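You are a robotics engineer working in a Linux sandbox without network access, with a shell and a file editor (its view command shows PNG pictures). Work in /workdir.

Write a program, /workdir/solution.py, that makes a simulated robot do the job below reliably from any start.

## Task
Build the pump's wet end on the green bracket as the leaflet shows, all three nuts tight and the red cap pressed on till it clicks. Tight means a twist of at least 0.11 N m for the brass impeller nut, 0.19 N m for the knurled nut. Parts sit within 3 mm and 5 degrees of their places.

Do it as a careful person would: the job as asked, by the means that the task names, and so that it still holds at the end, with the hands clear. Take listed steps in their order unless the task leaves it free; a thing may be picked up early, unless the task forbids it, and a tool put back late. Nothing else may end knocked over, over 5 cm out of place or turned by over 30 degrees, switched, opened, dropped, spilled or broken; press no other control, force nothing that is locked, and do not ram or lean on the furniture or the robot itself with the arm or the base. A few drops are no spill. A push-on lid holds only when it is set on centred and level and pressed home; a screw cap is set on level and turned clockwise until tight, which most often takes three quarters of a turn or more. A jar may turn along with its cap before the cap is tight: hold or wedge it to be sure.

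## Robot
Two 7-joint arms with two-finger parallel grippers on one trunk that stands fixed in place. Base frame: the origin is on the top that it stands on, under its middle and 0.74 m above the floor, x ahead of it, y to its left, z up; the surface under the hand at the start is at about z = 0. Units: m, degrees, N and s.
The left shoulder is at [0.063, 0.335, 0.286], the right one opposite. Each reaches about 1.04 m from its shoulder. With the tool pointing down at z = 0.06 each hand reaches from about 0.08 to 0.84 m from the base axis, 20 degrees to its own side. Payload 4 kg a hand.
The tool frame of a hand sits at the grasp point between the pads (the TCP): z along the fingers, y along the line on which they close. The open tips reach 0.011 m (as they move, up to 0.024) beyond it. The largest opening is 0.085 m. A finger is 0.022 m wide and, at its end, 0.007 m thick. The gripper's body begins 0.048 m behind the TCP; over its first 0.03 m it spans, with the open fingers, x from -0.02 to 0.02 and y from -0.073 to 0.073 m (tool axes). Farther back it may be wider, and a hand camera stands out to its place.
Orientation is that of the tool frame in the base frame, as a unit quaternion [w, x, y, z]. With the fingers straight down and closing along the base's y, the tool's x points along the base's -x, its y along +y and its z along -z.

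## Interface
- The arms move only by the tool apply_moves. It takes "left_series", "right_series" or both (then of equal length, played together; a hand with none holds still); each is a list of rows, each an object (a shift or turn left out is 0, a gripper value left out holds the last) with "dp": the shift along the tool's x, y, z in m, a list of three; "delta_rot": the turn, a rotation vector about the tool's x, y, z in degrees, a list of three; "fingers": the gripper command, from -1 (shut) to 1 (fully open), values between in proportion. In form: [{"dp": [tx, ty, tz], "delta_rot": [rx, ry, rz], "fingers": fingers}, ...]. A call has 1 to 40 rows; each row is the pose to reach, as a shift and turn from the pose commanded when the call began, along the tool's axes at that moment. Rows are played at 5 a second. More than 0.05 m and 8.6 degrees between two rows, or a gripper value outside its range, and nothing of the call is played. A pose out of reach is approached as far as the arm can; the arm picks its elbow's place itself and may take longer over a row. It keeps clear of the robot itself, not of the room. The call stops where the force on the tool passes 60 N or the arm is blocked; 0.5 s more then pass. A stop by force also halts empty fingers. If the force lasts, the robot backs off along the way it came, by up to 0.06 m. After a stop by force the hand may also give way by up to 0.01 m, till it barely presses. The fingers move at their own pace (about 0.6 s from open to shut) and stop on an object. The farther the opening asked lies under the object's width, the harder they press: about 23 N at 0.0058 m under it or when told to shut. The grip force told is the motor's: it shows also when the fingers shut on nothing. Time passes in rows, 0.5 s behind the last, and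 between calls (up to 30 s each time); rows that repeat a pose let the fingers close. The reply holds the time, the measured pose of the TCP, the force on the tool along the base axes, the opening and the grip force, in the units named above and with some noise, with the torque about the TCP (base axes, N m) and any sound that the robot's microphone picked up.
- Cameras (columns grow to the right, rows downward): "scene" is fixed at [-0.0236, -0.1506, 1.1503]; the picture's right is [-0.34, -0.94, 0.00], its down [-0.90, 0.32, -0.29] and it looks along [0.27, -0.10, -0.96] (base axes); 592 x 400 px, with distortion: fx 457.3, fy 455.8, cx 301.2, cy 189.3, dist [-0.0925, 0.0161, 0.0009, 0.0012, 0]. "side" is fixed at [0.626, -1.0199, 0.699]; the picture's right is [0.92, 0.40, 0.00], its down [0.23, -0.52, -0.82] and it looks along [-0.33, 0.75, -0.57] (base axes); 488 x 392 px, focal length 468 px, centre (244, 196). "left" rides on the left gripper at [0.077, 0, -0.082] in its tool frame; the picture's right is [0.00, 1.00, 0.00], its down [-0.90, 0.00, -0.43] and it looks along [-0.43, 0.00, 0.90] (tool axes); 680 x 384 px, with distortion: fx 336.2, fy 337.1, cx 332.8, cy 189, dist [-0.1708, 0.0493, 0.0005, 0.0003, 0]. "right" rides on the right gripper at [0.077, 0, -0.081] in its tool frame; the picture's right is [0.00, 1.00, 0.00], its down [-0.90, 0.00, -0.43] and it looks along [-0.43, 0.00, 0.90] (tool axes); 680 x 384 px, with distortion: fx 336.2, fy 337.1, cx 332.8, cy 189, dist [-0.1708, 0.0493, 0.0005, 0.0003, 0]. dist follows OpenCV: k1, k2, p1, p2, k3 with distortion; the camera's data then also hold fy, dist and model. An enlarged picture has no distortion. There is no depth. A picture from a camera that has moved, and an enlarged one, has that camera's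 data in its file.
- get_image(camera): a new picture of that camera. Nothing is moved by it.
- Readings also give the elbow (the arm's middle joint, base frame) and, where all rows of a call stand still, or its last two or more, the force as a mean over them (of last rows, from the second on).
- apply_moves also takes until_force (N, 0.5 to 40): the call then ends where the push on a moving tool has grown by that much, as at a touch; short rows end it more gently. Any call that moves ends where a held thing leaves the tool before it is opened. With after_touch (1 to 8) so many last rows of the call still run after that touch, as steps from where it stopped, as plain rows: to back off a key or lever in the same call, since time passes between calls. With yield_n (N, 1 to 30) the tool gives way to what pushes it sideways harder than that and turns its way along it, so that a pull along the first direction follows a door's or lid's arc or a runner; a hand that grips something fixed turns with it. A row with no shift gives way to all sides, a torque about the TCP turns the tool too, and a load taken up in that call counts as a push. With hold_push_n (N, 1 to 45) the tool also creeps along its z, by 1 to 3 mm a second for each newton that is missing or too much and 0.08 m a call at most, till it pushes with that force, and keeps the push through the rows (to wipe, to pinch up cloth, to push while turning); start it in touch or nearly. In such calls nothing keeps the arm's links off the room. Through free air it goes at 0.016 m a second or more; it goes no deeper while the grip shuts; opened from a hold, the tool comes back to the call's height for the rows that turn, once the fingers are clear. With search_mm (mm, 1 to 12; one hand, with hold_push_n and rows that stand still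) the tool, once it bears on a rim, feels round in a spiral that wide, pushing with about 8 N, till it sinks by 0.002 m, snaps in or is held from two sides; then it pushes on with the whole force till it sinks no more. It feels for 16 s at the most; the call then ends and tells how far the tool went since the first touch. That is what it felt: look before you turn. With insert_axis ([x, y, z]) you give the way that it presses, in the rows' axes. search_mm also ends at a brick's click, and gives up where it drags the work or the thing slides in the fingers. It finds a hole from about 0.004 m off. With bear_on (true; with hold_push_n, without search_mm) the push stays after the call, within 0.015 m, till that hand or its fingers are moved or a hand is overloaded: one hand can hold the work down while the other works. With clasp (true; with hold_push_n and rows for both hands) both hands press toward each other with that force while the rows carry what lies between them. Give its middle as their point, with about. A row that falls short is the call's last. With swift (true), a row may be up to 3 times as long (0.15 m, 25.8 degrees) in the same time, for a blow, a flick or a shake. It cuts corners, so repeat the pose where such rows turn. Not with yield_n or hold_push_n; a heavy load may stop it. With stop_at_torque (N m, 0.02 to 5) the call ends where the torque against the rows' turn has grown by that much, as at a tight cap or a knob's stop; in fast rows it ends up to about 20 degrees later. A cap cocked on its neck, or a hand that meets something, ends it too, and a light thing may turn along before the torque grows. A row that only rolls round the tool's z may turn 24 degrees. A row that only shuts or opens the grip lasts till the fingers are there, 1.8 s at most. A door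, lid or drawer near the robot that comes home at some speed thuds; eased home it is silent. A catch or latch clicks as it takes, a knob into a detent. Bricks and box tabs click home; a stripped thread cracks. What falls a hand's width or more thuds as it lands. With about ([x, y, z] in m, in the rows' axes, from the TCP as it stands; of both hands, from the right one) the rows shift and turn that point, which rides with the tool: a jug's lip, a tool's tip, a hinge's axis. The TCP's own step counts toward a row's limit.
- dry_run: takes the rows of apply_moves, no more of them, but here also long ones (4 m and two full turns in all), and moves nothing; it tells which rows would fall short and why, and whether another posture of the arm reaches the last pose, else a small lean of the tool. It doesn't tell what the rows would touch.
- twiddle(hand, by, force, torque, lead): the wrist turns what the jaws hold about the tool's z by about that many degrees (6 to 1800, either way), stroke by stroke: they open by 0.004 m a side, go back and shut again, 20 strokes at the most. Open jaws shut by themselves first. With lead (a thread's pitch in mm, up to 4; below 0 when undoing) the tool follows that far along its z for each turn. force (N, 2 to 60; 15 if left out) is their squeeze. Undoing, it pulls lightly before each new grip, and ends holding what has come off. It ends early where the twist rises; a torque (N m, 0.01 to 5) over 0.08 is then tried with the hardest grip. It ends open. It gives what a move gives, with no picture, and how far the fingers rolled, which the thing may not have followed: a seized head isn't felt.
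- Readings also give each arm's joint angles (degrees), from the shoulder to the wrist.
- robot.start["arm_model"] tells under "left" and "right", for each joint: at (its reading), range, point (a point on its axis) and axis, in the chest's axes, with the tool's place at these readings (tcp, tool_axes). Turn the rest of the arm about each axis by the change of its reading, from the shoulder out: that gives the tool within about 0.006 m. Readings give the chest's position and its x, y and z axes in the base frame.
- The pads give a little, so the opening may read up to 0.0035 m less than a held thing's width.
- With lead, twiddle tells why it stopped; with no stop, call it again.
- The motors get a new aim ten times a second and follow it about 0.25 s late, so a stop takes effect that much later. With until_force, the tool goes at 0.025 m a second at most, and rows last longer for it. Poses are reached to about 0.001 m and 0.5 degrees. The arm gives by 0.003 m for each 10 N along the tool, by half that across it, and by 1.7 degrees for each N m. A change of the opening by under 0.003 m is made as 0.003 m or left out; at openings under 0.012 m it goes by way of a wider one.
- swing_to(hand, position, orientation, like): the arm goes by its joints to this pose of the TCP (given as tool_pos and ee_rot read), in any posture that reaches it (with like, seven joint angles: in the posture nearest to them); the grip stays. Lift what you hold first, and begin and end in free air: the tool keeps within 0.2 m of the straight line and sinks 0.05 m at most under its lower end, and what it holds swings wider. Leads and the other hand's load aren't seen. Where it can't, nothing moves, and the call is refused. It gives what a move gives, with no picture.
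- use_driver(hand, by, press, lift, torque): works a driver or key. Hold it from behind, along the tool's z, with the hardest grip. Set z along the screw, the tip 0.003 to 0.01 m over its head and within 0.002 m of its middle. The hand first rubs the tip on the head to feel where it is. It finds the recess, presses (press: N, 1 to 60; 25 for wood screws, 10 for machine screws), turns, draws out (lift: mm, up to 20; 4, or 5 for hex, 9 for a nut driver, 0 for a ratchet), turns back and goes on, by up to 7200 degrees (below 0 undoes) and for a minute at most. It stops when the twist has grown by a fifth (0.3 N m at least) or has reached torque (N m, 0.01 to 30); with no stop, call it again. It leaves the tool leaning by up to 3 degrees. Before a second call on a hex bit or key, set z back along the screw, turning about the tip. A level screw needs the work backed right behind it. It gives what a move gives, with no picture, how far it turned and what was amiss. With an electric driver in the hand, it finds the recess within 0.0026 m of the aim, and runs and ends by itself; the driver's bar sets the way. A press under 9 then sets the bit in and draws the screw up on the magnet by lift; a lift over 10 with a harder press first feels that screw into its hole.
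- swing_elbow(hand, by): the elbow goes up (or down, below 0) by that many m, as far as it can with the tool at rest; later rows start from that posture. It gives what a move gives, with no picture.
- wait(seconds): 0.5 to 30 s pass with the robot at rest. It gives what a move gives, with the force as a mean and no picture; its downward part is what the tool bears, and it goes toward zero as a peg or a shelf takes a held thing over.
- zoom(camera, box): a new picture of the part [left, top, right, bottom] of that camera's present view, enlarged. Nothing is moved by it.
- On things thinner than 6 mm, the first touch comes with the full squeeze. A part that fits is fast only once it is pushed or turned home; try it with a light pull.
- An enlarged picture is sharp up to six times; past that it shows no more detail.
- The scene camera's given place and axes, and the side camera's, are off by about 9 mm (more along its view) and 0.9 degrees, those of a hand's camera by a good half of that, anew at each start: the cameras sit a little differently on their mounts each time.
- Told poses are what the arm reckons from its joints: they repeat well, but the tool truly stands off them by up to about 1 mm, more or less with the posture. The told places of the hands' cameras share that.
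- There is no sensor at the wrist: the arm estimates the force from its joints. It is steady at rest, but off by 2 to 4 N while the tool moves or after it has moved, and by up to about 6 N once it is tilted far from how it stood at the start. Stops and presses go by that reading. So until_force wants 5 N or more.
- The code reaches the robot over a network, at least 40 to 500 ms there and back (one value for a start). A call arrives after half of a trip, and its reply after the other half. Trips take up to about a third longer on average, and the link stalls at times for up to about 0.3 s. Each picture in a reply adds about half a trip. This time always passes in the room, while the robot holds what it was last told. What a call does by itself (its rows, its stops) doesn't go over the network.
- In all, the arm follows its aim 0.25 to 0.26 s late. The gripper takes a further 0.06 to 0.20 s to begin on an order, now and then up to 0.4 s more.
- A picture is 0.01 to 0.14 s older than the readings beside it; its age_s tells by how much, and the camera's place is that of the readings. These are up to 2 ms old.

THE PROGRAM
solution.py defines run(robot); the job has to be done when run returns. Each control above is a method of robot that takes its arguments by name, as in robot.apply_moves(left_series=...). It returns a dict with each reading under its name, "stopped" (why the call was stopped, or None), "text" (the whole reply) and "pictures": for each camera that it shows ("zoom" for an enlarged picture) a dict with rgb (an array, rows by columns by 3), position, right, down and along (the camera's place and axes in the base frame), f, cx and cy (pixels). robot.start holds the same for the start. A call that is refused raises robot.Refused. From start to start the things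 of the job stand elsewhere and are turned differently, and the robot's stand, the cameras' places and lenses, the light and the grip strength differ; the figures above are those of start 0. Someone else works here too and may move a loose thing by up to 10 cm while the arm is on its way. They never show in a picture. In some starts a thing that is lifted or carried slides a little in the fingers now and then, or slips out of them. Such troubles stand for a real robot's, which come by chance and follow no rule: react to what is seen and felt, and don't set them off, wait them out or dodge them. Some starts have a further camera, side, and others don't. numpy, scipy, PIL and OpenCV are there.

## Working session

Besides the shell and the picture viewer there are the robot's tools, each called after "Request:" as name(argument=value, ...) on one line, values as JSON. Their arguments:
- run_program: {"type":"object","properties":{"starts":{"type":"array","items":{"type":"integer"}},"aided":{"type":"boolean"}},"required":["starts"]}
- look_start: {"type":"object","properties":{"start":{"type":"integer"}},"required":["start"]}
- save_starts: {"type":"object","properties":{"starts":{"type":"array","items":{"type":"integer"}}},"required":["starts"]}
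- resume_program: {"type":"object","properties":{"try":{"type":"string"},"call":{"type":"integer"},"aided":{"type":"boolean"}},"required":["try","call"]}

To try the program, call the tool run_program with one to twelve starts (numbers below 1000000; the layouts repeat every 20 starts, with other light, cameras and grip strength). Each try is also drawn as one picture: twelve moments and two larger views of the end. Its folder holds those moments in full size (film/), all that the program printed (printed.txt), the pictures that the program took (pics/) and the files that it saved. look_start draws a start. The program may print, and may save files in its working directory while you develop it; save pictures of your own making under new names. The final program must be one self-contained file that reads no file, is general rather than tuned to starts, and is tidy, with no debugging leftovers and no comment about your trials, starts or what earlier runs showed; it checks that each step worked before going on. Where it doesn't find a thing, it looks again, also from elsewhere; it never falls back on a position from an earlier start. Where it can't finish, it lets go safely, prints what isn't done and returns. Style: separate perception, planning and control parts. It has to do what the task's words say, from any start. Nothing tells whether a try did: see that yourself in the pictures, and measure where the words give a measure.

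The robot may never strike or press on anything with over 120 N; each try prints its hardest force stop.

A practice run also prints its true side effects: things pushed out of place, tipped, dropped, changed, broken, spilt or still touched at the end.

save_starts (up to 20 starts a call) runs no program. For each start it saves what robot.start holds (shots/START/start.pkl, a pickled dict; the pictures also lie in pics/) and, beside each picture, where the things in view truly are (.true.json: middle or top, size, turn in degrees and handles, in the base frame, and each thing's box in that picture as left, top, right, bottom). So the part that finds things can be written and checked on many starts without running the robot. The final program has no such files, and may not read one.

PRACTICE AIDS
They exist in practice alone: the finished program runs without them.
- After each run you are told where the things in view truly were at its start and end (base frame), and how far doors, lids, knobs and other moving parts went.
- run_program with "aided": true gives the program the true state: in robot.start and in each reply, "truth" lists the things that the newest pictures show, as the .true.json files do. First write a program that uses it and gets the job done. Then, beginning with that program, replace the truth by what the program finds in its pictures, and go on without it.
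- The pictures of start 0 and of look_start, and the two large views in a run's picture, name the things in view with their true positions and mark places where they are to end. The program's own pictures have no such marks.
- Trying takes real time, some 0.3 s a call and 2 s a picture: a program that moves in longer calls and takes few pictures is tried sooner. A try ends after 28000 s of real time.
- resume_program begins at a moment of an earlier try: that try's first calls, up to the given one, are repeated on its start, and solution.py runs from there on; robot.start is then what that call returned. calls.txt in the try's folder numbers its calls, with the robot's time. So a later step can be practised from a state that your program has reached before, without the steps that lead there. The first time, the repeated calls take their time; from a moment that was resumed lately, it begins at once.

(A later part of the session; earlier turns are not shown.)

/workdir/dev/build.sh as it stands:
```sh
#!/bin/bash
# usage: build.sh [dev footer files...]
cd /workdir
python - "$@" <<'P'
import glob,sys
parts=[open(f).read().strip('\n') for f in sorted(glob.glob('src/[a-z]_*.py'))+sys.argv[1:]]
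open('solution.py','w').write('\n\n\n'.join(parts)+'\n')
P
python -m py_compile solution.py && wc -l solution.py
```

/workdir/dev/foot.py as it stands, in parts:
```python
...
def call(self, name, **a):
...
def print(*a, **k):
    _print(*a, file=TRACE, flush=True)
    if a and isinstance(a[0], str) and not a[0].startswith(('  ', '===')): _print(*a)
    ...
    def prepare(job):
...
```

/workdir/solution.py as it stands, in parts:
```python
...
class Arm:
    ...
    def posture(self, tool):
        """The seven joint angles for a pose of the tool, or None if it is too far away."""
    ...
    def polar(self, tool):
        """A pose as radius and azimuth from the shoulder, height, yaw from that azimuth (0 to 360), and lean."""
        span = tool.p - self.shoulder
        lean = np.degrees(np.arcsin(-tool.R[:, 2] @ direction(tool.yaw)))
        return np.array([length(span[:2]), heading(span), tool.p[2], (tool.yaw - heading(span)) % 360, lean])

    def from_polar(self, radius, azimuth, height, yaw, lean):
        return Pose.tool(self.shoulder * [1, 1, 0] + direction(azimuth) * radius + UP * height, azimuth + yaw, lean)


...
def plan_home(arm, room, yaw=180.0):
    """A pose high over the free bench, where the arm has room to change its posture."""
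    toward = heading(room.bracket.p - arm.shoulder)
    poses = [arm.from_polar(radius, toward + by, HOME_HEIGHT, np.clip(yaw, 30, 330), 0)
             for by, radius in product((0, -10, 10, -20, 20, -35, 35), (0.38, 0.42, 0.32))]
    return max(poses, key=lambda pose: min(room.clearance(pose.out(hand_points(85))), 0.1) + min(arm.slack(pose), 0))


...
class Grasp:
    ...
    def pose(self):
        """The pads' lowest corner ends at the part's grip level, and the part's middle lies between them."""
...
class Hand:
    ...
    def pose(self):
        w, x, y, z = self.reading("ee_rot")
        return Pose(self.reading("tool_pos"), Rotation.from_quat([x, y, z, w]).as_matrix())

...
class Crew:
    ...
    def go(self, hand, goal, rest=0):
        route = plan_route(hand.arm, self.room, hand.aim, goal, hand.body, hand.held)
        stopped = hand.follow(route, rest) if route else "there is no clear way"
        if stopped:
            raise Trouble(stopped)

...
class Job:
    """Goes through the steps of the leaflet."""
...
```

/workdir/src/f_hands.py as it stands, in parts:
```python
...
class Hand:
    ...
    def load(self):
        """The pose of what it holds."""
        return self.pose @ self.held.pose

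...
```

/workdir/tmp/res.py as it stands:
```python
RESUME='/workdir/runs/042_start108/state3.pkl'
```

```bash
cd /workdir; sed -n 134,150p runs/054_start211/trace.txt | cut -c1-230; sed -n 172,182p runs/054_start211/trace.txt | cut -c1-330; cat dev/foot.py; python3 -c "
import pickle
s=pickle.load(open('shots/0/start.pkl','rb'))
print(s['arm_model']['left'])
print(s['arm_model']['right'])
"
```

```text
=== step 2 seal chamber call 174 real 230
  #175 dry left hand would fall short: row 11, 12, 13, 14, 15, 16, 17, 18, 19, 20, 21, 22, 23, 24, 25, 26, 27, 28 (row 11: the arm would meet the robot's body; short by 0.021 m and 3.0 degrees; another posture o
  #177 t=270.9 apply l n=40  p=[61.2, 202.4, 337.0] yaw=54.1 F=[1.6, 0.0, 0.9] w=72.7 q=[48, -21, -33, 115, -2, 92, 48] 
  #178 t=278.2 apply l n=32  p=[-83.0, 225.0, 83.8] yaw=15.0 F=[-0.9, 0.1, -0.5] w=72.7 q=[111, 37, -56, 135, 39, 52, -34] 
  recognise [('seal ', 0.81)] [-67.0, 230.0] -> seal chamber [-65.7, 230.6, -0.3] yaw=0.0 tilt=0.0 s=0.75 
  take left lean=-20 yaw=15 cost=15 suits=True
  scan 1 0.2 s; missing {'diffuser ring': 1}
  #181 t=281.0 apply l n=4 {'until_force': 8} p=[-81.2, 226.9, 54.7] yaw=15.1 F=[0.3, 0.7, 0.1] w=72.7 q=[116, 41, -50, 137, 45, 47, -39] 
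  #182 t=282.3 apply l n=3  p=[-81.3, 226.7, 54.8] yaw=15.1 F=[0.2, 0.7, 0.1] w=72.7 q=[116, 41, -50, 137, 45, 47, -39] 
  close seal chamber [-65.5, 230.5, -0.2] yaw=0.0 tilt=0.0 s=0.75 
  #184 t=284.5 apply l n=4 {'until_force': 8} p=[-80.7, 226.9, 29.0] yaw=15.1 F=[-0.1, -0.1, 0.7] w=72.7 q=[120, 44, -44, 138, 50, 42, -42] 
  #185 t=285.6 apply l n=2  p=[-80.8, 226.8, 29.1] yaw=15.1 F=[-0.2, -0.1, 0.6] w=72.7 q=[120, 44, -44, 138, 50, 42, -42] 
  close seal chamber [-64.9, 230.7, -0.6] yaw=0.0 tilt=0.0 s=0.75 
  #187 t=287.4 apply l n=2  p=[-80.8, 226.9, 29.1] yaw=15.1 F=[0.0, -0.2, 0.8] w=59.5 q=[120, 44, -44, 138, 50, 42, -42] 
  #188 t=288.5 apply l n=2  p=[-80.1, 226.5, 83.4] yaw=15.1 F=[-0.9, 1.3, -3.9] w=59.5 q=[112, 36, -54, 135, 38, 51, -32] 
  #189 t=293.8 apply l n=17  p=[45.2, 178.4, 301.5] yaw=59.5 F=[0.0, -0.7, -2.2] w=59.5 q=[3, 35, -135, 121, 22, 88, -25] 
  #190 t=294.7 apply l n=1  p=[54.7, 179.4, 310.6] yaw=61.9 F=[0.9, 0.1, -1.9] w=59.5 q=[0, 37, -137, 120, 23, 91, -26] 
  seated seal chamber [225.1, 12.7, 32.9] yaw=-45.0 tilt=0.2 s=0.80 off [-0.5, -0.1, -0.7] 
=== step 3 impeller call 212 real 273
  #213 t=338.6 apply l n=7  p=[237.0, -6.2, 420.0] yaw=47.6 F=[-0.3, -1.3, -1.5] w=68.8 q=[-92, -12, -142, 75, -7, 96, 81] 
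Trouble with the impeller: the robot refused swing_to: it found no way there; nothing moved.
  #214 t=339.8 apply l n=2  p=[237.0, -6.3, 439.9] yaw=47.6 F=[-0.2, 0.1, -1.5] w=68.8 q=[-92, -12, -141, 71, -7, 100, 81] 
  #215 t=343.0 apply l n=1  p=[237.1, -6.2, 420.1] yaw=47.6 F=[-0.7, 0.4, 0.7] w=68.8 q=[-91, -12, -140, 75, -7, 96, 81] 
Trouble with the impeller: the robot refused swing_to: it found no way there; nothing moved.
  #216 t=344.3 apply l n=2  p=[236.6, -5.9, 440.4] yaw=47.6 F=[-0.2, 1.1, -1.6] w=68.8 q=[-91, -12, -140, 71, -8, 100, 82] 
  #217 t=347.4 apply l n=1  p=[236.8, -6.1, 419.7] yaw=47.6 F=[-0.1, 0.0, 0.0] w=68.8 q=[-90, -12, -139, 75, -8, 96, 82] 
Trouble with the impeller: the robot refused swing_to: it found no way there; nothing moved.
  #218 t=348.6 apply l n=2  p=[236.9, -6.5, 440.3] yaw=47.6 F=[0.0, 1.1, -0.6] w=68.8 q=[-92, -12, -141, 71, -7, 100, 81] 
import sys, os
VERBOSE = True
_call = Link.call
def call(self, name, **a):
    t = time.time()
    r = _call(self, name, **a); self.count = getattr(self, 'count', 0) + 1
    if r.get('truth'): globals()['TRUTH'] = r['truth']
    if name in ('zoom', 'get_image', 'wait'): return r
    if name == 'dry_run':
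        if 'short' in r['text']: print(f'  #{self.count} dry', r['text'][:200])
        return r
    s = a.get('hand') or [k for k in a if k.endswith('_series')][0][:-7]
    o = {k: (round(v, 2) if isinstance(v, float) else v) for k, v in a.items() if not k.endswith('_series') and k not in ('hand', 'position', 'orientation', 'like')}
    w, x, y, z = r[s+'_ee_rot']; P = Pose(r[s+'_tool_pos'], Rotation.from_quat([x, y, z, w]).as_matrix())
    e = {k: (v[:110] if isinstance(v, str) else v) for k, v in extra(r).items()}
    e.update({k: v for k, v in r.items() if 'out of reach' in k})
    e = {k: v for k, v in e.items() if 'joints allow' not in k}
    print(f"  #{self.count} t={r['time']} {name[:5]} {s[0]} n={len(a.get(s+'_series', []))} {o or ''} p={(P.p*1e3).round(1).tolist()} yaw={wrap(P.yaw):.1f} F={r[s+'_force']} w={r[s+'_grip_width']*1e3:.1f} q={np.round(r[s+'_joint angles']).astype(int).tolist()} {e or ''}")
    return r
Link.call = call
def show(t): return 'None' if t is None else f"{t.kind.name}{round(t.kind.attitude.tilt) or ''} {(t.pose.p*1e3).round(1).tolist()} yaw={wrap(t.pose.yaw):.1f} tilt={min(t.pose.tilt,180-t.pose.tilt):.1f} s={t.score:.2f}"
def P2(p): return (p.p, p.R)
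def wrapf(name, after):
    f = globals()[name]
    def g(*a, **k):
        r = f(*a, **k); after(r, *a, **k); return r
    globals()[name] = g
def a_rec(r, view, guesses, *a, **k):
    print('  recognise', [(g.kind.name[:5], round(g.score, 2)) for g in guesses[:2]], (guesses[0].pose.p[:2]*1e3).round().tolist(), '->', show(r), true_near(r.kind, r.pose) if r else true_near(guesses[0].kind, guesses[0].pose))
    pack('rec', view, guesses=[(g.kind.name, P2(g.pose), g.score) for g in guesses], **(dict(kind=r.kind.name, lie=round(r.kind.attitude.tilt), pose=P2(r.pose), score=r.score) if r else {}))
wrapf('recognise', a_rec)
TRUTH = None
def true_near(kind, pose):
    T = TRUTH['things'] if isinstance(TRUTH, dict) else TRUTH or []
    mid = pose.out([0, 0, kind.height / 2])
    T = [t for t in T if {'seal chamber': 'chamber', 'inlet cover': 'cover'}.get(kind.name, kind.name.split()[0]) in t['name']]
    if not T: return ''
    t = min(T, key=lambda t: length(np.array(t['centre']) - mid))
    return f" | true-est {((np.array(t['centre']) - mid)*1e3).round(1).tolist()} tilt {t.get('tilt')}"
def a_held(r, view, thing):
    print('  held', show(r), 'was', (thing.pose.p*1e3).round(1).tolist(), round(wrap(thing.pose.yaw), 1), true_near(r.kind, view.tool @ r.pose)); pack('held', view, kind=r.kind.name, pose=P2(view.tool @ r.pose), score=r.score, before=P2(thing.pose))
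wrapf('fit_held', a_held)
def a_seat(r, view, kind, seat, others):
    print('  seated', show(r), 'off', ((r.pose.p-seat.p)*1e3).round(1).tolist(), true_near(kind, r.pose)); pack('seated', view, kind=r.kind.name, pose=P2(r.pose), score=r.score, seat=P2(seat), others=[(o.kind.name, P2(o.pose)) for o in others])
wrapf('fit_seated', a_seat)
def a_cal(r, view, shape, near, span):
    print('  cal', show(r)); pack('cal', view, kind='bracket', pose=P2(r.pose), score=r.score, near=P2(near))
wrapf('fit_bracket_closely', a_cal)
def a_refit(r, view, shape, known):
    print('  refit', ((r.p-known.p)*1e3).round(2).tolist(), round(wrap(r.yaw-known.yaw), 2), round(match_score([view], shape, r), 2)); pack('refit', view, kind='bracket', pose=P2(r), known=P2(known))
wrapf('refit_bracket', a_refit)
wrapf('solve_mount', lambda r, *a: print('  mount', r[0].p*1e3, rotvec_of(r[0].R), 'bracket', r[1].p*1e3, round(wrap(r[1].yaw), 2), 'miss', round(r[2]*1e3, 2)))
def a_fb(r, views):
    print('  find_bracket', None if r is None else (r.p*1e3, round(wrap(r.yaw), 1)))
    for v in views: pack('fb', v)
wrapf('find_bracket', a_fb)
def a_leaf(r, views, near, span, turns):
    print('  leaflet', r[0].p*1e3, round(wrap(r[0].yaw), 1), round(r[1], 2))
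    if span > .1:
        for v in views: pack('leaf', v, near=P2(near))
wrapf('fit_leaflet', a_leaf)
_scan = Scout.scan
def scan(self, hand, views):
    for v in views: pack('scan', v, leaflet=P2(self.room.leaflet), bracket=P2(self.room.bracket))
    t = time.time(); _scan(self, hand, views)
    print('  scan', len(views), round(time.time()-t, 1), 's; missing', {k.name: self.missing(k) for k in PARTS if self.missing(k)})
Scout.scan = scan
_sc = Picker.spot_closely
def spot_closely(self, hand, grasp):
    g = _sc(self, hand, grasp); print('  close', show(g.thing), true_near(g.thing.kind, g.thing.pose)); return g
Picker.spot_closely = spot_closely
_take = Picker.take
def take(self, hand, grasp):
    print(f'  take {grasp.side} lean={grasp.lean} yaw={wrap(grasp.yaw):.0f} cost={grasp.cost:.0f} suits={grasp.suits}'); return _take(self, hand, grasp)
Picker.take = take
_do = Job.do
def do(self, step):
    print(f'=== step {STEPS.index(step)} {step.kind.name} call {self.crew.link.count} real {time.time()-T0:.0f}')
    snapshot(self, STEPS.index(step))
    _do(self, step)
Job.do = do
def snapshot(job, i):
    r = job.room; th = lambda L: [(t.kind.name, P2(t.pose), t.score) for t in L]
    pickle.dump(dict(i=i, count=job.crew.link.count, bracket=P2(r.bracket), leaflet=P2(r.leaflet), cartons=dict(r.cartons), loose=th(r.loose), built=th(r.built), active=job.crew.active and job.crew.active.side,
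        hands={s: dict(lens=h.lens.__dict__, told_mount=P2(h.told_mount), mount_error=P2(h.mount_error), bracket=h.bracket and P2(h.bracket), aim=P2(h.aim), opening=h.opening, parking=P2(h.arm.parking)) for s, h in job.crew.hands.items()}), open(f'state{i}.pkl', 'wb'))
_run = run
T0 = time.time()
RESUME = globals().get('RESUME')
_print = print
TRACE = open('trace.txt', 'w')
def print(*a, **k):
    _print(*a, file=TRACE, flush=True)
    if a and isinstance(a[0], str) and not a[0].startswith(('  ', '===')): _print(*a)
def resumed(robot):
    S = pickle.load(open(RESUME, 'rb')); K = {k.name: k for k in PARTS}
    pics = {c: robot.get_image(camera=c)['pictures'][c] for c in ('left', 'right', 'scene')}
    robot.start = {**robot.start, **robot.wait(seconds=0.5), 'pictures': pics}
    def prepare(job):
        r = job.room; r.bracket, r.leaflet = Pose(*S['bracket']), Pose(*S['leaflet']); job.crew.link.count = S['count'] + 4; r.cartons.update(S.get('cartons', {}))
        r.loose[:] = [Thing(K[n], Pose(*p), *s) for n, p, *s in S['loose']]; r.built[:] = [Thing(K[n], Pose(*p)) for n, p, *s in S['built']]
        for s, h in job.crew.hands.items():
            d = S['hands'][s]; h.told_mount, h.mount_error, h.aim, h.opening = Pose(*d['told_mount']), Pose(*d['mount_error']), Pose(*d['aim']), d['opening']
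            h.bracket = d['bracket'] and Pose(*d['bracket'])
        for s, h in job.crew.hands.items():
            o = job.crew.other(h); h.arm.parking = Pose(*S['hands'][s]['parking']) if 'parking' in S['hands'][s] else plan_parking(h.arm, r, o.arm)
        for s, h in job.crew.hands.items():
            o = job.crew.other(h).arm; h.arm.neighbour = o.skeleton(o.elbow(o.posture(o.parking)), o.parking)
        job.crew.active = S['active'] and job.crew.hands[S['active']]
    Job.prepare = prepare
    do1 = Job.do
    Job.do = lambda self, step: do1(self, step) if STEPS.index(step) >= S['i'] else None
def run(robot):
    global T0; T0 = time.time()
    try:
        if RESUME: resumed(robot)
        _run(robot)
    except Exception: _print(traceback.format_exc()[-900:]); print('  ' + traceback.format_exc())
    print('real', round(time.time()-T0), 'cpu', round(time.process_time())); save()
{'at': [30.62, 25.43, -9.26, 58.65, 3.96, 96.1, 141.42], 'range': [[-175.0, 175.0], [-126.0, 126.0], [-175.0, 175.0], [2.0, 145.0], [-175.0, 175.0], [-117.0, 117.0], [-175.0, 175.0]], 'point': [[0.06, 0.33, -0.1283], [0.0627, 0.3346, 0.0], [0.1437, 0.2941, 0.19], [0.2175, 0.2432, 0.3805], [0.3755, 0.109, 0.4034], [0.4577, 0.0432, 0.4148], [0.4577, 0.0429, 0.2474]], 'axis': [[0.0, 0.0, -1.0], [0.5093, 0.8606, 0.0], [0.3695, -0.2187, 0.9031], [0.6278, 0.7753, -0.0691], [0.7773, -0.6198, 0.1079], [0.6235, 0.7818, -0.0004], [0.0009, -0.0013, -1.0]], 'slides': [False, False, False, False, False, False, False], 'tcp': [0.4579, 0.0427, 0.1053], 'tool_axes': [[-1.0, -0.0001, -0.0009], [-0.0001, 1.0, -0.0013], [0.0009, -0.0013, -1.0]]}
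{'at': [0.04, 5.08, 25.29, 99.22, -2.16, 76.15, -154.24], 'range': [[-175.0, 175.0], [-126.0, 126.0], [-175.0, 175.0], [2.0, 145.0], [-175.0, 175.0], [-117.0, 117.0], [-175.0, 175.0]], 'point': [[0.06, -0.33, -0.1283], [0.06, -0.3354, 0.0], [0.0786, -0.3417, 0.2096], [0.0999, -0.336, 0.4189], [0.285, -0.418, 0.3689], [0.3778, -0.4624, 0.3437], [0.3779, -0.4625, 0.1762]], 'axis': [[0.0, 0.0, 1.0], [-0.0007, 1.0, 0.0], [-0.0885, -0.0001, -0.9961], [0.4249, 0.9045, -0.0378], [-0.8751, 0.4211, 0.2386], [0.4333, 0.9012, -0.0011], [-0.0002, 0.0014, 1.0]], 'slides': [False, False, False, False, False, False, False], 'tcp': [0.378, -0.4627, 0.0342], 'tool_axes': [[-1.0, -0.0014, -0.0002], [-0.0014, 1.0, -0.0014], [0.0002, -0.0014, -1.0]]}
```

```bash
cd /workdir; cp -r src tmp/src_v10; cat > tmp/exp.py <<'EOF'
def _exp(job):
    crew = job.crew; hand = crew.hands['left']
    home = plan_home(hand.arm, job.room, hand.arm.polar(hand.aim)[3])
    crew.go(hand, home)
    print('like', hand.arm.posture(home).round(), 'now', hand.angles, 'other', crew.hands['right'].pose.p, crew.hands['right'].angles)
    def tr(tag, goal, like):
        x, y, z, w = Rotation.from_matrix(goal.R).as_quat()
        a = dict(like=list(map(float, like))) if like is not None else {}
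        try:
            r = crew.link.call("swing_to", hand='left', position=goal.p.tolist(), orientation=[w, x, y, z], **a)
            print(tag, 'OK', hand.angles, r['stopped'], r['text'][-150:]); hand.aim = goal
            return True
        except Trouble as t:
            print(tag, t)
    tr('same', home, hand.arm.posture(home))
    pol = hand.arm.polar(home)
    for tag, d in (('lower', [0, 0, -0.08, 0, 0]), ('higher', [0, 0, 0.08, 0, 0]), ('out', [0.1, 0, 0, 0, 0]), ('az+', [0, 30, 0, 0, 0]), ('az-', [0, -20, 0, 0, 0]), ('yaw', [0, 0, 0, 70, 0])):
        g = hand.arm.from_polar(*(pol + d))
        if tr(tag, g, hand.arm.posture(g)) and hand.twist < 60: return
    g = hand.arm.parking
    if tr('parking', g, hand.arm.posture(g)) and hand.twist < 60: return
    tr('nolike', home, None)
def _run(robot):
    job = Job(robot); job.prepare(); _exp(job)
EOF
echo "RESUME='/workdir/runs/054_start211/state3.pkl'" > tmp/res.py; dev/build.sh dev/dbg.py tmp/res.py dev/foot.py tmp/exp.py; tail -3 solution.py
```

```text
2665 solution.py
    tr('nolike', home, None)
def _run(robot):
    job = Job(robot); job.prepare(); _exp(job)
```

Request:
resume_program(try="054_start211", call=212)

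```text
start 211: the program ran to its end; ended at 347 s after 9 calls; force stops 0; side effects: none; picture: runs/055_start211/film.png
truly, at the start (base frame, m): ceramic seal ring middle [0.077, 0.157, 0.005], turned 49.0 degrees; spring seal middle [0.172, 0.232, 0.008], turned 122.0 degrees; steel seal chamber middle [-0.065, 0.231, 0.014], turned 109.0 degrees; impeller middle [0.341, 0.022, 0.011], turned 159.0 degrees; impeller middle [0.315, 0.108, 0.011], turned -57.0 degrees; impeller middle [0.033, -0.107, 0.011], turned -72.0 degrees; diffuser ring middle [0.176, -0.09, 0.013], turned -151.0 degrees; diffuser ring middle [0.372, -0.386, 0.013], turned -152.0 degrees; inlet cover middle [0.414, -0.144, 0.027], turned -66.0 degrees; brass impeller nut middle [0.085, 0.107, 0.008], turned 101.0 degrees; knurled nut middle [0.287, -0.252, 0.009], turned -106.0 degrees; knurled nut middle [0.574, -0.069, 0.009], turned 130.0 degrees; red dust cap middle [0.57, -0.318, 0.008], turned 59.0 degrees; leaflet middle [0.462, 0.216, 0.133], turned -47.0 degrees
truly, at the end (base frame, m): ceramic seal ring middle [0.226, 0.014, 0.039], turned -145.0 degrees; spring seal middle [0.226, 0.014, 0.051], turned 36.0 degrees; steel seal chamber middle [0.226, 0.014, 0.048], turned 139.0 degrees; impeller middle [0.341, 0.022, 0.011], turned 159.0 degrees; impeller middle [0.315, 0.108, 0.011], turned -57.0 degrees; impeller middle [0.033, -0.107, 0.011], turned -72.0 degrees; diffuser ring middle [0.176, -0.09, 0.013], turned -151.0 degrees; diffuser ring middle [0.372, -0.386, 0.013], turned -152.0 degrees; inlet cover middle [0.414, -0.144, 0.027], turned -66.0 degrees; brass impeller nut middle [0.085, 0.107, 0.008], turned 101.0 degrees; knurled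 nut middle [0.287, -0.252, 0.009], turned -106.0 degrees; knurled nut middle [0.574, -0.069, 0.009], turned 130.0 degrees; red dust cap middle [0.57, -0.318, 0.008], turned 59.0 degrees
like [62.  9.  0. 76.  0. 95. 70.] now [ -90.1  -11.9 -138.9   74.7   -8.    96.3   82. ] other [ 0.01 -0.63  0.5 ] [-84.    0.   16.4  70.9   0.  109.2   0.6]
same the robot refused swing_to: it found no way there; nothing moved
lower the robot refused swing_to: it found no way there; nothing moved
higher the robot refused swing_to: it found no way there; nothing moved
out OK [ 60.9  24.   -2.2  55.1   0.9 100.8  69.5] None .3, 0.6]
right_elbow: [0.0551, -0.3332, 0.7069]
chest position: [-0.0, 0.0001, 0.2857]
chest axes: [[1.0, 0.0, 0.0], [0.0, 1.0, 0.0], [0.0, 0.0, 1.0]]
real 6 cpu 1
```

```bash
cd /workdir; grep -a -n "=== step" runs/054_start212/trace.txt; wc -l runs/054_start212/trace.txt; grep -a -n "Trouble" runs/054_start212/trace.txt | head -40 | cut -c1-140; ls runs/054_start212/pics | wc -l
```

```text
38:=== step 0 ceramic seal ring call 45 real 67
77:=== step 1 spring seal call 86 real 114
100:=== step 2 seal chamber call 108 real 137
123:=== step 3 impeller call 130 real 162
150:=== step 4 diffuser ring call 156 real 190
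176:=== step 5 impeller call 181 real 216
206:=== step 6 diffuser ring call 210 real 245
248:=== step 7 impeller call 252 real 282
291:=== step 8 brass nut call 295 real 322
338:=== step 9 inlet cover call 341 real 463
370:=== step 10 knurled nut call 372 real 494
451:=== step 11 knurled nut call 458 real 634
3162 runs/054_start212/trace.txt
386:Trouble with the knurled nut: the knurled nut left the fingers.
406:Trouble with the knurled nut: the knurled nut left the fingers.
452:Trouble with the knurled nut: none is to be seen within reach.
487:Trouble with the knurled nut: it is no longer as it was.
609:Trouble with the knurled nut: it is no longer as it was.
641:Trouble with the knurled nut: it is no longer as it was.
670:Trouble with the knurled nut: none is to be seen within reach.
772:Trouble with the knurled nut: none is to be seen within reach.
891:Trouble with the knurled nut: it is no longer as it was.
989:Trouble with the knurled nut: it is no longer as it was.
1094:Trouble with the knurled nut: it is no longer as it was.
1196:Trouble with the knurled nut: it is no longer as it was.
1247:Trouble with the knurled nut: it is no longer as it was.
1342:Trouble with the knurled nut: it is no longer as it was.
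1442:Trouble with the knurled nut: none is to be seen within reach.
1556:Trouble with the knurled nut: it is no longer as it was.
1653:Trouble with the knurled nut: it is no longer as it was.
1751:Trouble with the knurled nut: none is to be seen within reach.
1877:Trouble with the knurled nut: it is no longer as it was.
1975:Trouble with the knurled nut: it is no longer as it was.
2070:Trouble with the knurled nut: none is to be seen within reach.
2185:Trouble with the knurled nut: it is no longer as it was.
2281:Trouble with the knurled nut: it is no longer as it was.
2375:Trouble with the knurled nut: it is no longer as it was.
2475:Trouble with the knurled nut: none is to be seen within reach.
2572:Trouble with the knurled nut: none is to be seen within reach.
2672:Trouble with the knurled nut: none is to be seen within reach.
2769:Trouble with the knurled nut: none is to be seen within reach.
2863:Trouble with the knurled nut: none is to be seen within reach.
2957:Trouble with the knurled nut: none is to be seen within reach.
3057:Trouble with the knurled nut: none is to be seen within reach.
3156:Trouble with the knurled nut: none is to be seen within reach.
6234
```

View /workdir/runs/054_start212/film.png

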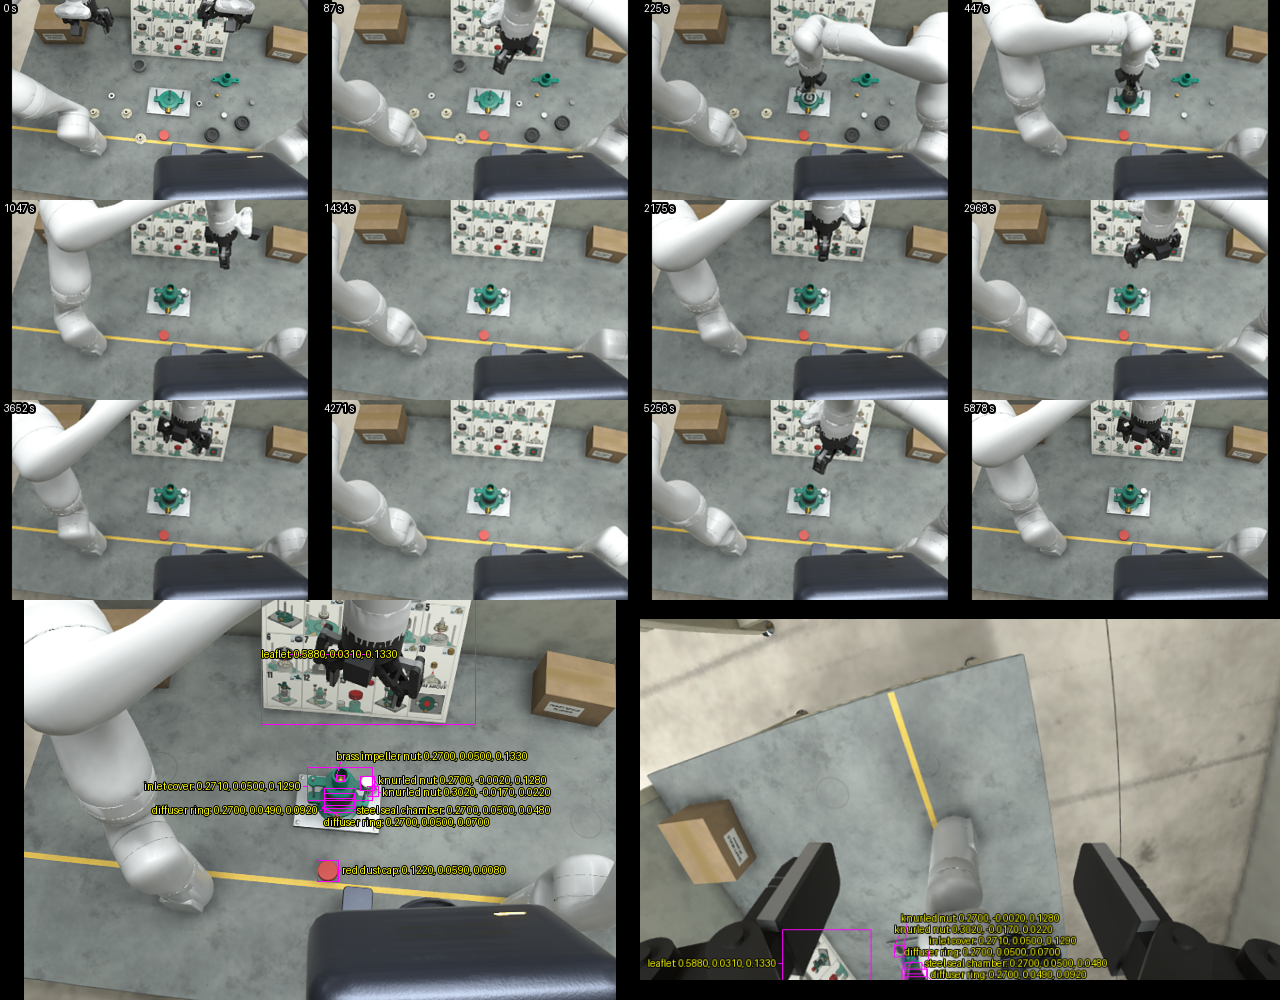

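```bash
cd /workdir; sed -n 370,420p runs/054_start212/trace.txt | cut -c1-200 | grep -av "apply"; echo ...;  sed -n 451,490p runs/054_start212/trace.txt | cut -c1-200; grep -a "recognise" runs/054_start212/trace.txt | grep -a "\-> knurled" | cut -c1-170 | sed -n 1,40p
```

```text
=== step 10 knurled nut call 372 real 494
  #374 t=740.7 swing l n=0  p=[288.1, 25.4, 419.5] yaw=-90.3 F=[0.2, -0.1, -1.9] w=43.7 q=[51, 9, -2, 76, 0, 95, -143] 
  recognise [('knurl', 0.61)] [298.0, -307.0] -> knurled nut [297.5, -306.1, -0.1] yaw=1.8 tilt=0.0 s=0.68 
  take left lean=0 yaw=107 cost=10 suits=True
  scan 1 0.2 s; missing {}
  close knurled nut [297.3, -306.1, -0.0] yaw=1.7 tilt=0.0 s=0.68 
  close knurled nut [297.2, -305.8, -0.1] yaw=1.3 tilt=0.0 s=0.68 
Trouble with the knurled nut: the knurled nut left the fingers.
  recognise [('knurl', 0.49), ('knurl', 0.47)] [299.0, -19.0] -> knurled nut90 [300.4, -18.5, 10.6] yaw=-150.8 tilt=0.0 s=0.66 
  recognise [('knurl', 0.24), ('knurl', 0.24)] [215.0, -34.0] -> None 
  scan 4 4.4 s; missing {}
  recognise [('knurl', 0.6)] [229.0, -184.0] -> knurled nut [228.8, -183.5, -0.2] yaw=2.1 tilt=0.0 s=0.68 
  take left lean=0 yaw=122 cost=13 suits=True
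  scan 1 0.1 s; missing {}
  close knurled nut [228.6, -183.1, -0.5] yaw=2.1 tilt=0.0 s=0.68 
  close knurled nut [228.8, -183.4, -0.5] yaw=1.8 tilt=0.0 s=0.68 
Trouble with the knurled nut: the knurled nut left the fingers.
  recognise [('knurl', 0.94), ('knurl', 0.93)] [254.0, -119.0] -> knurled nut [254.9, -120.4, 0.3] yaw=-7.4 tilt=0.0 s=0.57 
  recognise [('knurl', 0.17)] [223.0, -37.0] -> None 
  scan 4 3.8 s; missing {}
  recognise [('knurl', 0.57)] [255.0, -120.0] -> knurled nut [254.4, -120.3, -0.1] yaw=-7.3 tilt=0.0 s=0.68 
  take left lean=0 yaw=98 cost=10 suits=True
  scan 1 0.1 s; missing {}
  close knurled nut [254.4, -119.9, -0.4] yaw=-7.5 tilt=0.0 s=0.68 
...
=== step 11 knurled nut call 458 real 634
Trouble with the knurled nut: none is to be seen within reach.
  #459 t=937.8 apply l n=2  p=[269.9, -3.2, 200.2] yaw=57.3 F=[1.0, -0.7, -1.3] w=35.9 q=[28, 24, -40, 104, 18, 58, 47] 
  #461 t=942.4 apply l n=19  p=[219.8, 52.5, 299.8] yaw=155.3 F=[1.9, -0.8, -0.2] w=85.3 q=[25, -8, -41, 116, 8, 56, -45] 
  recognise [('knurl', 0.39), ('knurl', 0.39)] [305.0, -17.0] -> knurled nut90 [299.0, -15.6, 10.0] yaw=-152.7 tilt=0.0 s=0.58 
  recognise [('knurl', 0.17), ('knurl', 0.16)] [220.0, 127.0] -> None 
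  recognise [('knurl', 0.15)] [220.0, -28.0] -> None 
  scan 4 5.2 s; missing {'knurled nut': 1}
  #470 t=949.8 apply l n=14  p=[320.6, -120.3, 300.0] yaw=85.1 F=[1.4, 0.3, 0.1] w=85.3 q=[24, 26, -44, 85, 9, 60, 29] 
  recognise [('knurl', 0.6), ('knurl', 0.59)] [300.0, -22.0] -> knurled nut90 [300.8, -18.1, 9.5] yaw=-150.5 tilt=0.0 s=0.57 
  recognise [('knurl', 0.18)] [223.0, -37.0] -> None 
  scan 4 3.8 s; missing {'knurled nut': 1}
  #478 t=957.7 apply l n=22  p=[367.0, 413.1, 299.6] yaw=160.3 F=[1.1, 0.1, 0.2] w=85.3 q=[-27, 3, -12, 105, 1, 72, 34] 
  recognise [('knurl', 0.44), ('knurl', 0.28)] [284.0, 122.0] -> None 
  recognise [('knurl', 0.35), ('knurl', 0.35)] [126.0, 86.0] -> None 
  recognise [('knurl', 0.26)] [324.0, 138.0] -> None 
  recognise [('knurl', 0.22)] [464.0, 804.0] -> None 
  recognise [('knurl', 0.21)] [464.0, 743.0] -> None 
  scan 4 7.0 s; missing {'knurled nut': 1}
  #489 t=966.1 apply l n=14  p=[256.8, 68.9, 247.1] yaw=127.2 F=[1.2, 1.8, -1.1] w=85.3 q=[6, -3, -44, 123, -4, 44, 5] 
  recognise [('knurl', 0.5), ('knurl', 0.43)] [302.0, -15.0] -> knurled nut90 [301.6, -18.8, 10.2] yaw=-150.1 tilt=0.0 s=0.60 
  scan 1 1.5 s; missing {'knurled nut': 1}
  #493 t=970.8 apply l n=14  p=[230.9, -25.6, 233.2] yaw=62.1 F=[0.2, 0.7, -0.7] w=85.3 q=[35, 30, -53, 95, 30, 77, 22] 
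  recognise [('knurl', 0.42), ('knurl', 0.34)] [294.0, -20.0] -> knurled nut90 [300.8, -18.6, 10.6] yaw=-151.3 tilt=0.0 s=0.59 
  recognise [('knurl', 0.26)] [217.0, -36.0] -> None 
  scan 1 2.7 s; missing {'knurled nut': 1}
  #498 t=977.9 apply l n=23  p=[351.8, 69.0, 233.6] yaw=-167.9 F=[-0.7, -0.7, 0.3] w=85.3 q=[20, 22, -23, 96, 0, 70, -53] 
  recognise [('knurl', 0.71), ('knurl', 0.47)] [308.0, -10.0] -> knurled nut90 [300.8, -18.6, 9.8] yaw=-151.4 tilt=0.0 s=0.61 
  recognise [('knurl', 0.24)] [327.0, 130.0] -> None 
  recognise [('knurl', 0.18)] [289.0, 107.0] -> None 
  scan 1 3.6 s; missing {'knurled nut': 1}
  #504 t=983.7 apply l n=14  p=[356.0, -61.7, 203.7] yaw=127.2 F=[0.3, 0.7, -1.0] w=85.3 q=[41, 52, -31, 55, 19, 102, -13] 
  recognise [('knurl', 0.71), ('knurl', 0.43)] [307.0, -20.0] -> knurled nut90 [300.8, -18.4, 9.4] yaw=-150.0 tilt=0.0 s=0.61 
  scan 1 1.4 s; missing {'knurled nut': 1}
  #508 t=988.2 apply l n=8  p=[393.2, -138.1, 83.3] yaw=117.8 F=[0.1, 0.8, -1.2] w=36.7 q=[38, 53, -33, 75, 30, 61, -13] 
  recognise [('knurl', 0.29)] [392.0, -139.0] -> None 
Trouble with the knurled nut: it is no longer as it was.
  #510 t=991.1 apply l n=6  p=[392.6, -138.1, 200.4] yaw=117.8 F=[0.5, 0.5, -1.7] w=36.7 q=[38, 45, -35, 66, 25, 76, -9] 
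  #512 t=994.0 apply l n=10  p=[320.2, -120.3, 299.9] yaw=85.3 F=[1.6, -0.8, -0.8] w=84.8 q=[18, 30, -56, 85, 18, 62, 21] 
  recognise [('knurl', 0.6), ('knurl', 0.59)] [300.0, -23.0] -> knurled nut90 [300.9, -18.2, 9.7] yaw=-150.5 tilt=0.0 s=0.54 
  recognise [('knurl', 0.62), ('diffu', 0.52)] [226.0, -187.0] -> knurled nut [229.1, -184.2, -0.2] yaw=2.3 tilt=0.0 s=0.60 
  recognise [('knurl', 0.57), ('sprin', 0.53)] [390.0, -139.0] -> knurled nut [392.4, -138.6, 0.0] yaw=12.6 tilt=0.0 s=0.29 
  recognise [('knurl', 0.55), ('diffu', 0.52)] [297.0, -308.0] -> knurled nut [297.8, -306.7, -0.1] yaw=2.3 tilt=0.0 s=0.61 
  recognise [('knurl', 0.61)] [298.0, -307.0] -> knurled nut [297.5, -306.1, -0.1] yaw=1.8 tilt=0.0 s=0.68 
  recognise [('knurl', 0.49), ('knurl', 0.47)] [299.0, -19.0] -> knurled nut90 [300.4, -18.5, 10.6] yaw=-150.8 tilt=0.0 s=0.66 
  recognise [('knurl', 0.6)] [229.0, -184.0] -> knurled nut [228.8, -183.5, -0.2] yaw=2.1 tilt=0.0 s=0.68 
  recognise [('knurl', 0.94), ('knurl', 0.93)] [254.0, -119.0] -> knurled nut [254.9, -120.4, 0.3] yaw=-7.4 tilt=0.0 s=0.57 
  recognise [('knurl', 0.57)] [255.0, -120.0] -> knurled nut [254.4, -120.3, -0.1] yaw=-7.3 tilt=0.0 s=0.68 
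  recognise [('knurl', 0.39), ('knurl', 0.39)] [305.0, -17.0] -> knurled nut90 [299.0, -15.6, 10.0] yaw=-152.7 tilt=0.0 s=0.58 
  recognise [('knurl', 0.6), ('knurl', 0.59)] [300.0, -22.0] -> knurled nut90 [300.8, -18.1, 9.5] yaw=-150.5 tilt=0.0 s=0.57 
  recognise [('knurl', 0.5), ('knurl', 0.43)] [302.0, -15.0] -> knurled nut90 [301.6, -18.8, 10.2] yaw=-150.1 tilt=0.0 s=0.60 
  recognise [('knurl', 0.42), ('knurl', 0.34)] [294.0, -20.0] -> knurled nut90 [300.8, -18.6, 10.6] yaw=-151.3 tilt=0.0 s=0.59 
  recognise [('knurl', 0.71), ('knurl', 0.47)] [308.0, -10.0] -> knurled nut90 [300.8, -18.6, 9.8] yaw=-151.4 tilt=0.0 s=0.61 
  recognise [('knurl', 0.71), ('knurl', 0.43)] [307.0, -20.0] -> knurled nut90 [300.8, -18.4, 9.4] yaw=-150.0 tilt=0.0 s=0.61 
  recognise [('knurl', 0.6), ('knurl', 0.59)] [300.0, -23.0] -> knurled nut90 [300.9, -18.2, 9.7] yaw=-150.5 tilt=0.0 s=0.54 
  recognise [('knurl', 0.42), ('knurl', 0.42)] [303.0, -26.0] -> knurled nut90 [301.5, -20.9, 10.1] yaw=-151.1 tilt=0.0 s=0.54 
  recognise [('knurl', 0.43), ('knurl', 0.39)] [302.0, -16.0] -> knurled nut90 [301.3, -18.3, 10.6] yaw=-150.8 tilt=0.0 s=0.60 
  recognise [('knurl', 0.42), ('knurl', 0.33)] [295.0, -20.0] -> knurled nut90 [300.8, -18.8, 10.8] yaw=-151.3 tilt=0.0 s=0.59 
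  recognise [('knurl', 0.72), ('knurl', 0.49)] [310.0, -10.0] -> knurled nut90 [301.1, -18.6, 9.9] yaw=-151.0 tilt=0.0 s=0.62 
  recognise [('knurl', 0.68), ('knurl', 0.4)] [309.0, -19.0] -> knurled nut90 [301.0, -18.4, 9.2] yaw=-149.8 tilt=0.0 s=0.60 
  recognise [('knurl', 0.4), ('knurl', 0.39)] [302.0, -19.0] -> knurled nut90 [299.7, -19.4, 10.2] yaw=28.9 tilt=0.0 s=0.55 
  recognise [('knurl', 0.55), ('knurl', 0.54)] [304.0, -20.0] -> knurled nut90 [300.9, -18.2, 9.7] yaw=-152.5 tilt=0.0 s=0.55 
  recognise [('knurl', 0.56), ('knurl', 0.4)] [303.0, -3.0] -> knurled nut [301.2, -14.0, 9.9] yaw=0.3 tilt=0.0 s=0.46 
  recognise [('knurl', 0.56), ('knurl', 0.41)] [304.0, -4.0] -> knurled nut [301.4, -13.7, 9.9] yaw=0.3 tilt=0.0 s=0.45 
  recognise [('knurl', 0.38)] [305.0, -38.0] -> knurled nut90 [304.0, -23.8, 10.1] yaw=14.0 tilt=0.0 s=0.37 
  recognise [('knurl', 0.38)] [287.0, -25.0] -> knurled nut90 [300.4, -17.9, 9.9] yaw=-149.1 tilt=0.0 s=0.58 
  recognise [('knurl', 0.41), ('knurl', 0.38)] [177.0, -790.0] -> knurled nut [179.4, -790.8, -0.1] yaw=5.0 tilt=0.0 s=0.28 
  recognise [('knurl', 0.39)] [227.0, -818.0] -> knurled nut90 [218.5, -806.3, 0.1] yaw=-111.0 tilt=0.0 s=0.30 
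  recognise [('knurl', 0.56)] [304.0, -4.0] -> knurled nut [301.4, -13.9, 9.9] yaw=0.2 tilt=0.0 s=0.45 
  recognise [('knurl', 0.4)] [300.0, -15.0] -> knurled nut90 [300.0, -17.7, 9.8] yaw=-150.7 tilt=0.0 s=0.57 
  recognise [('knurl', 0.57), ('knurl', 0.49)] [300.0, -14.0] -> knurled nut90 [298.0, -14.7, 9.9] yaw=-151.4 tilt=0.0 s=0.63 
  recognise [('knurl', 0.74), ('knurl', 0.4)] [308.0, -12.0] -> knurled nut90 [301.0, -17.9, 10.6] yaw=-151.7 tilt=0.0 s=0.65 
  recognise [('knurl', 0.57), ('knurl', 0.37)] [306.0, 8.0] -> knurled nut90 [296.6, -2.8, 10.1] yaw=37.8 tilt=0.0 s=0.31 
  recognise [('knurl', 0.57), ('knurl', 0.51)] [300.0, -14.0] -> knurled nut90 [298.1, -14.4, 9.9] yaw=-151.2 tilt=0.0 s=0.61 
  recognise [('knurl', 0.75), ('knurl', 0.45)] [310.0, -12.0] -> knurled nut90 [301.1, -17.7, 10.6] yaw=-151.6 tilt=0.0 s=0.64 
  recognise [('knurl', 0.57), ('knurl', 0.36)] [305.0, 8.0] -> knurled nut90 [298.3, -1.2, 10.0] yaw=39.6 tilt=0.0 s=0.30 
  recognise [('knurl', 0.67), ('knurl', 0.45)] [303.0, -9.0] -> knurled nut90 [300.2, -18.0, 9.9] yaw=-150.5 tilt=0.0 s=0.65 
  recognise [('knurl', 0.47), ('knurl', 0.43)] [302.0, -16.0] -> knurled nut90 [300.1, -17.0, 10.0] yaw=-152.0 tilt=0.0 s=0.57 
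  recognise [('knurl', 0.42), ('knurl', 0.31)] [295.0, -20.0] -> knurled nut90 [301.0, -18.8, 10.7] yaw=-151.2 tilt=0.0 s=0.61 
  recognise [('knurl', 0.71), ('knurl', 0.45)] [310.0, -10.0] -> knurled nut90 [301.4, -18.7, 9.8] yaw=-151.3 tilt=0.0 s=0.61 
```

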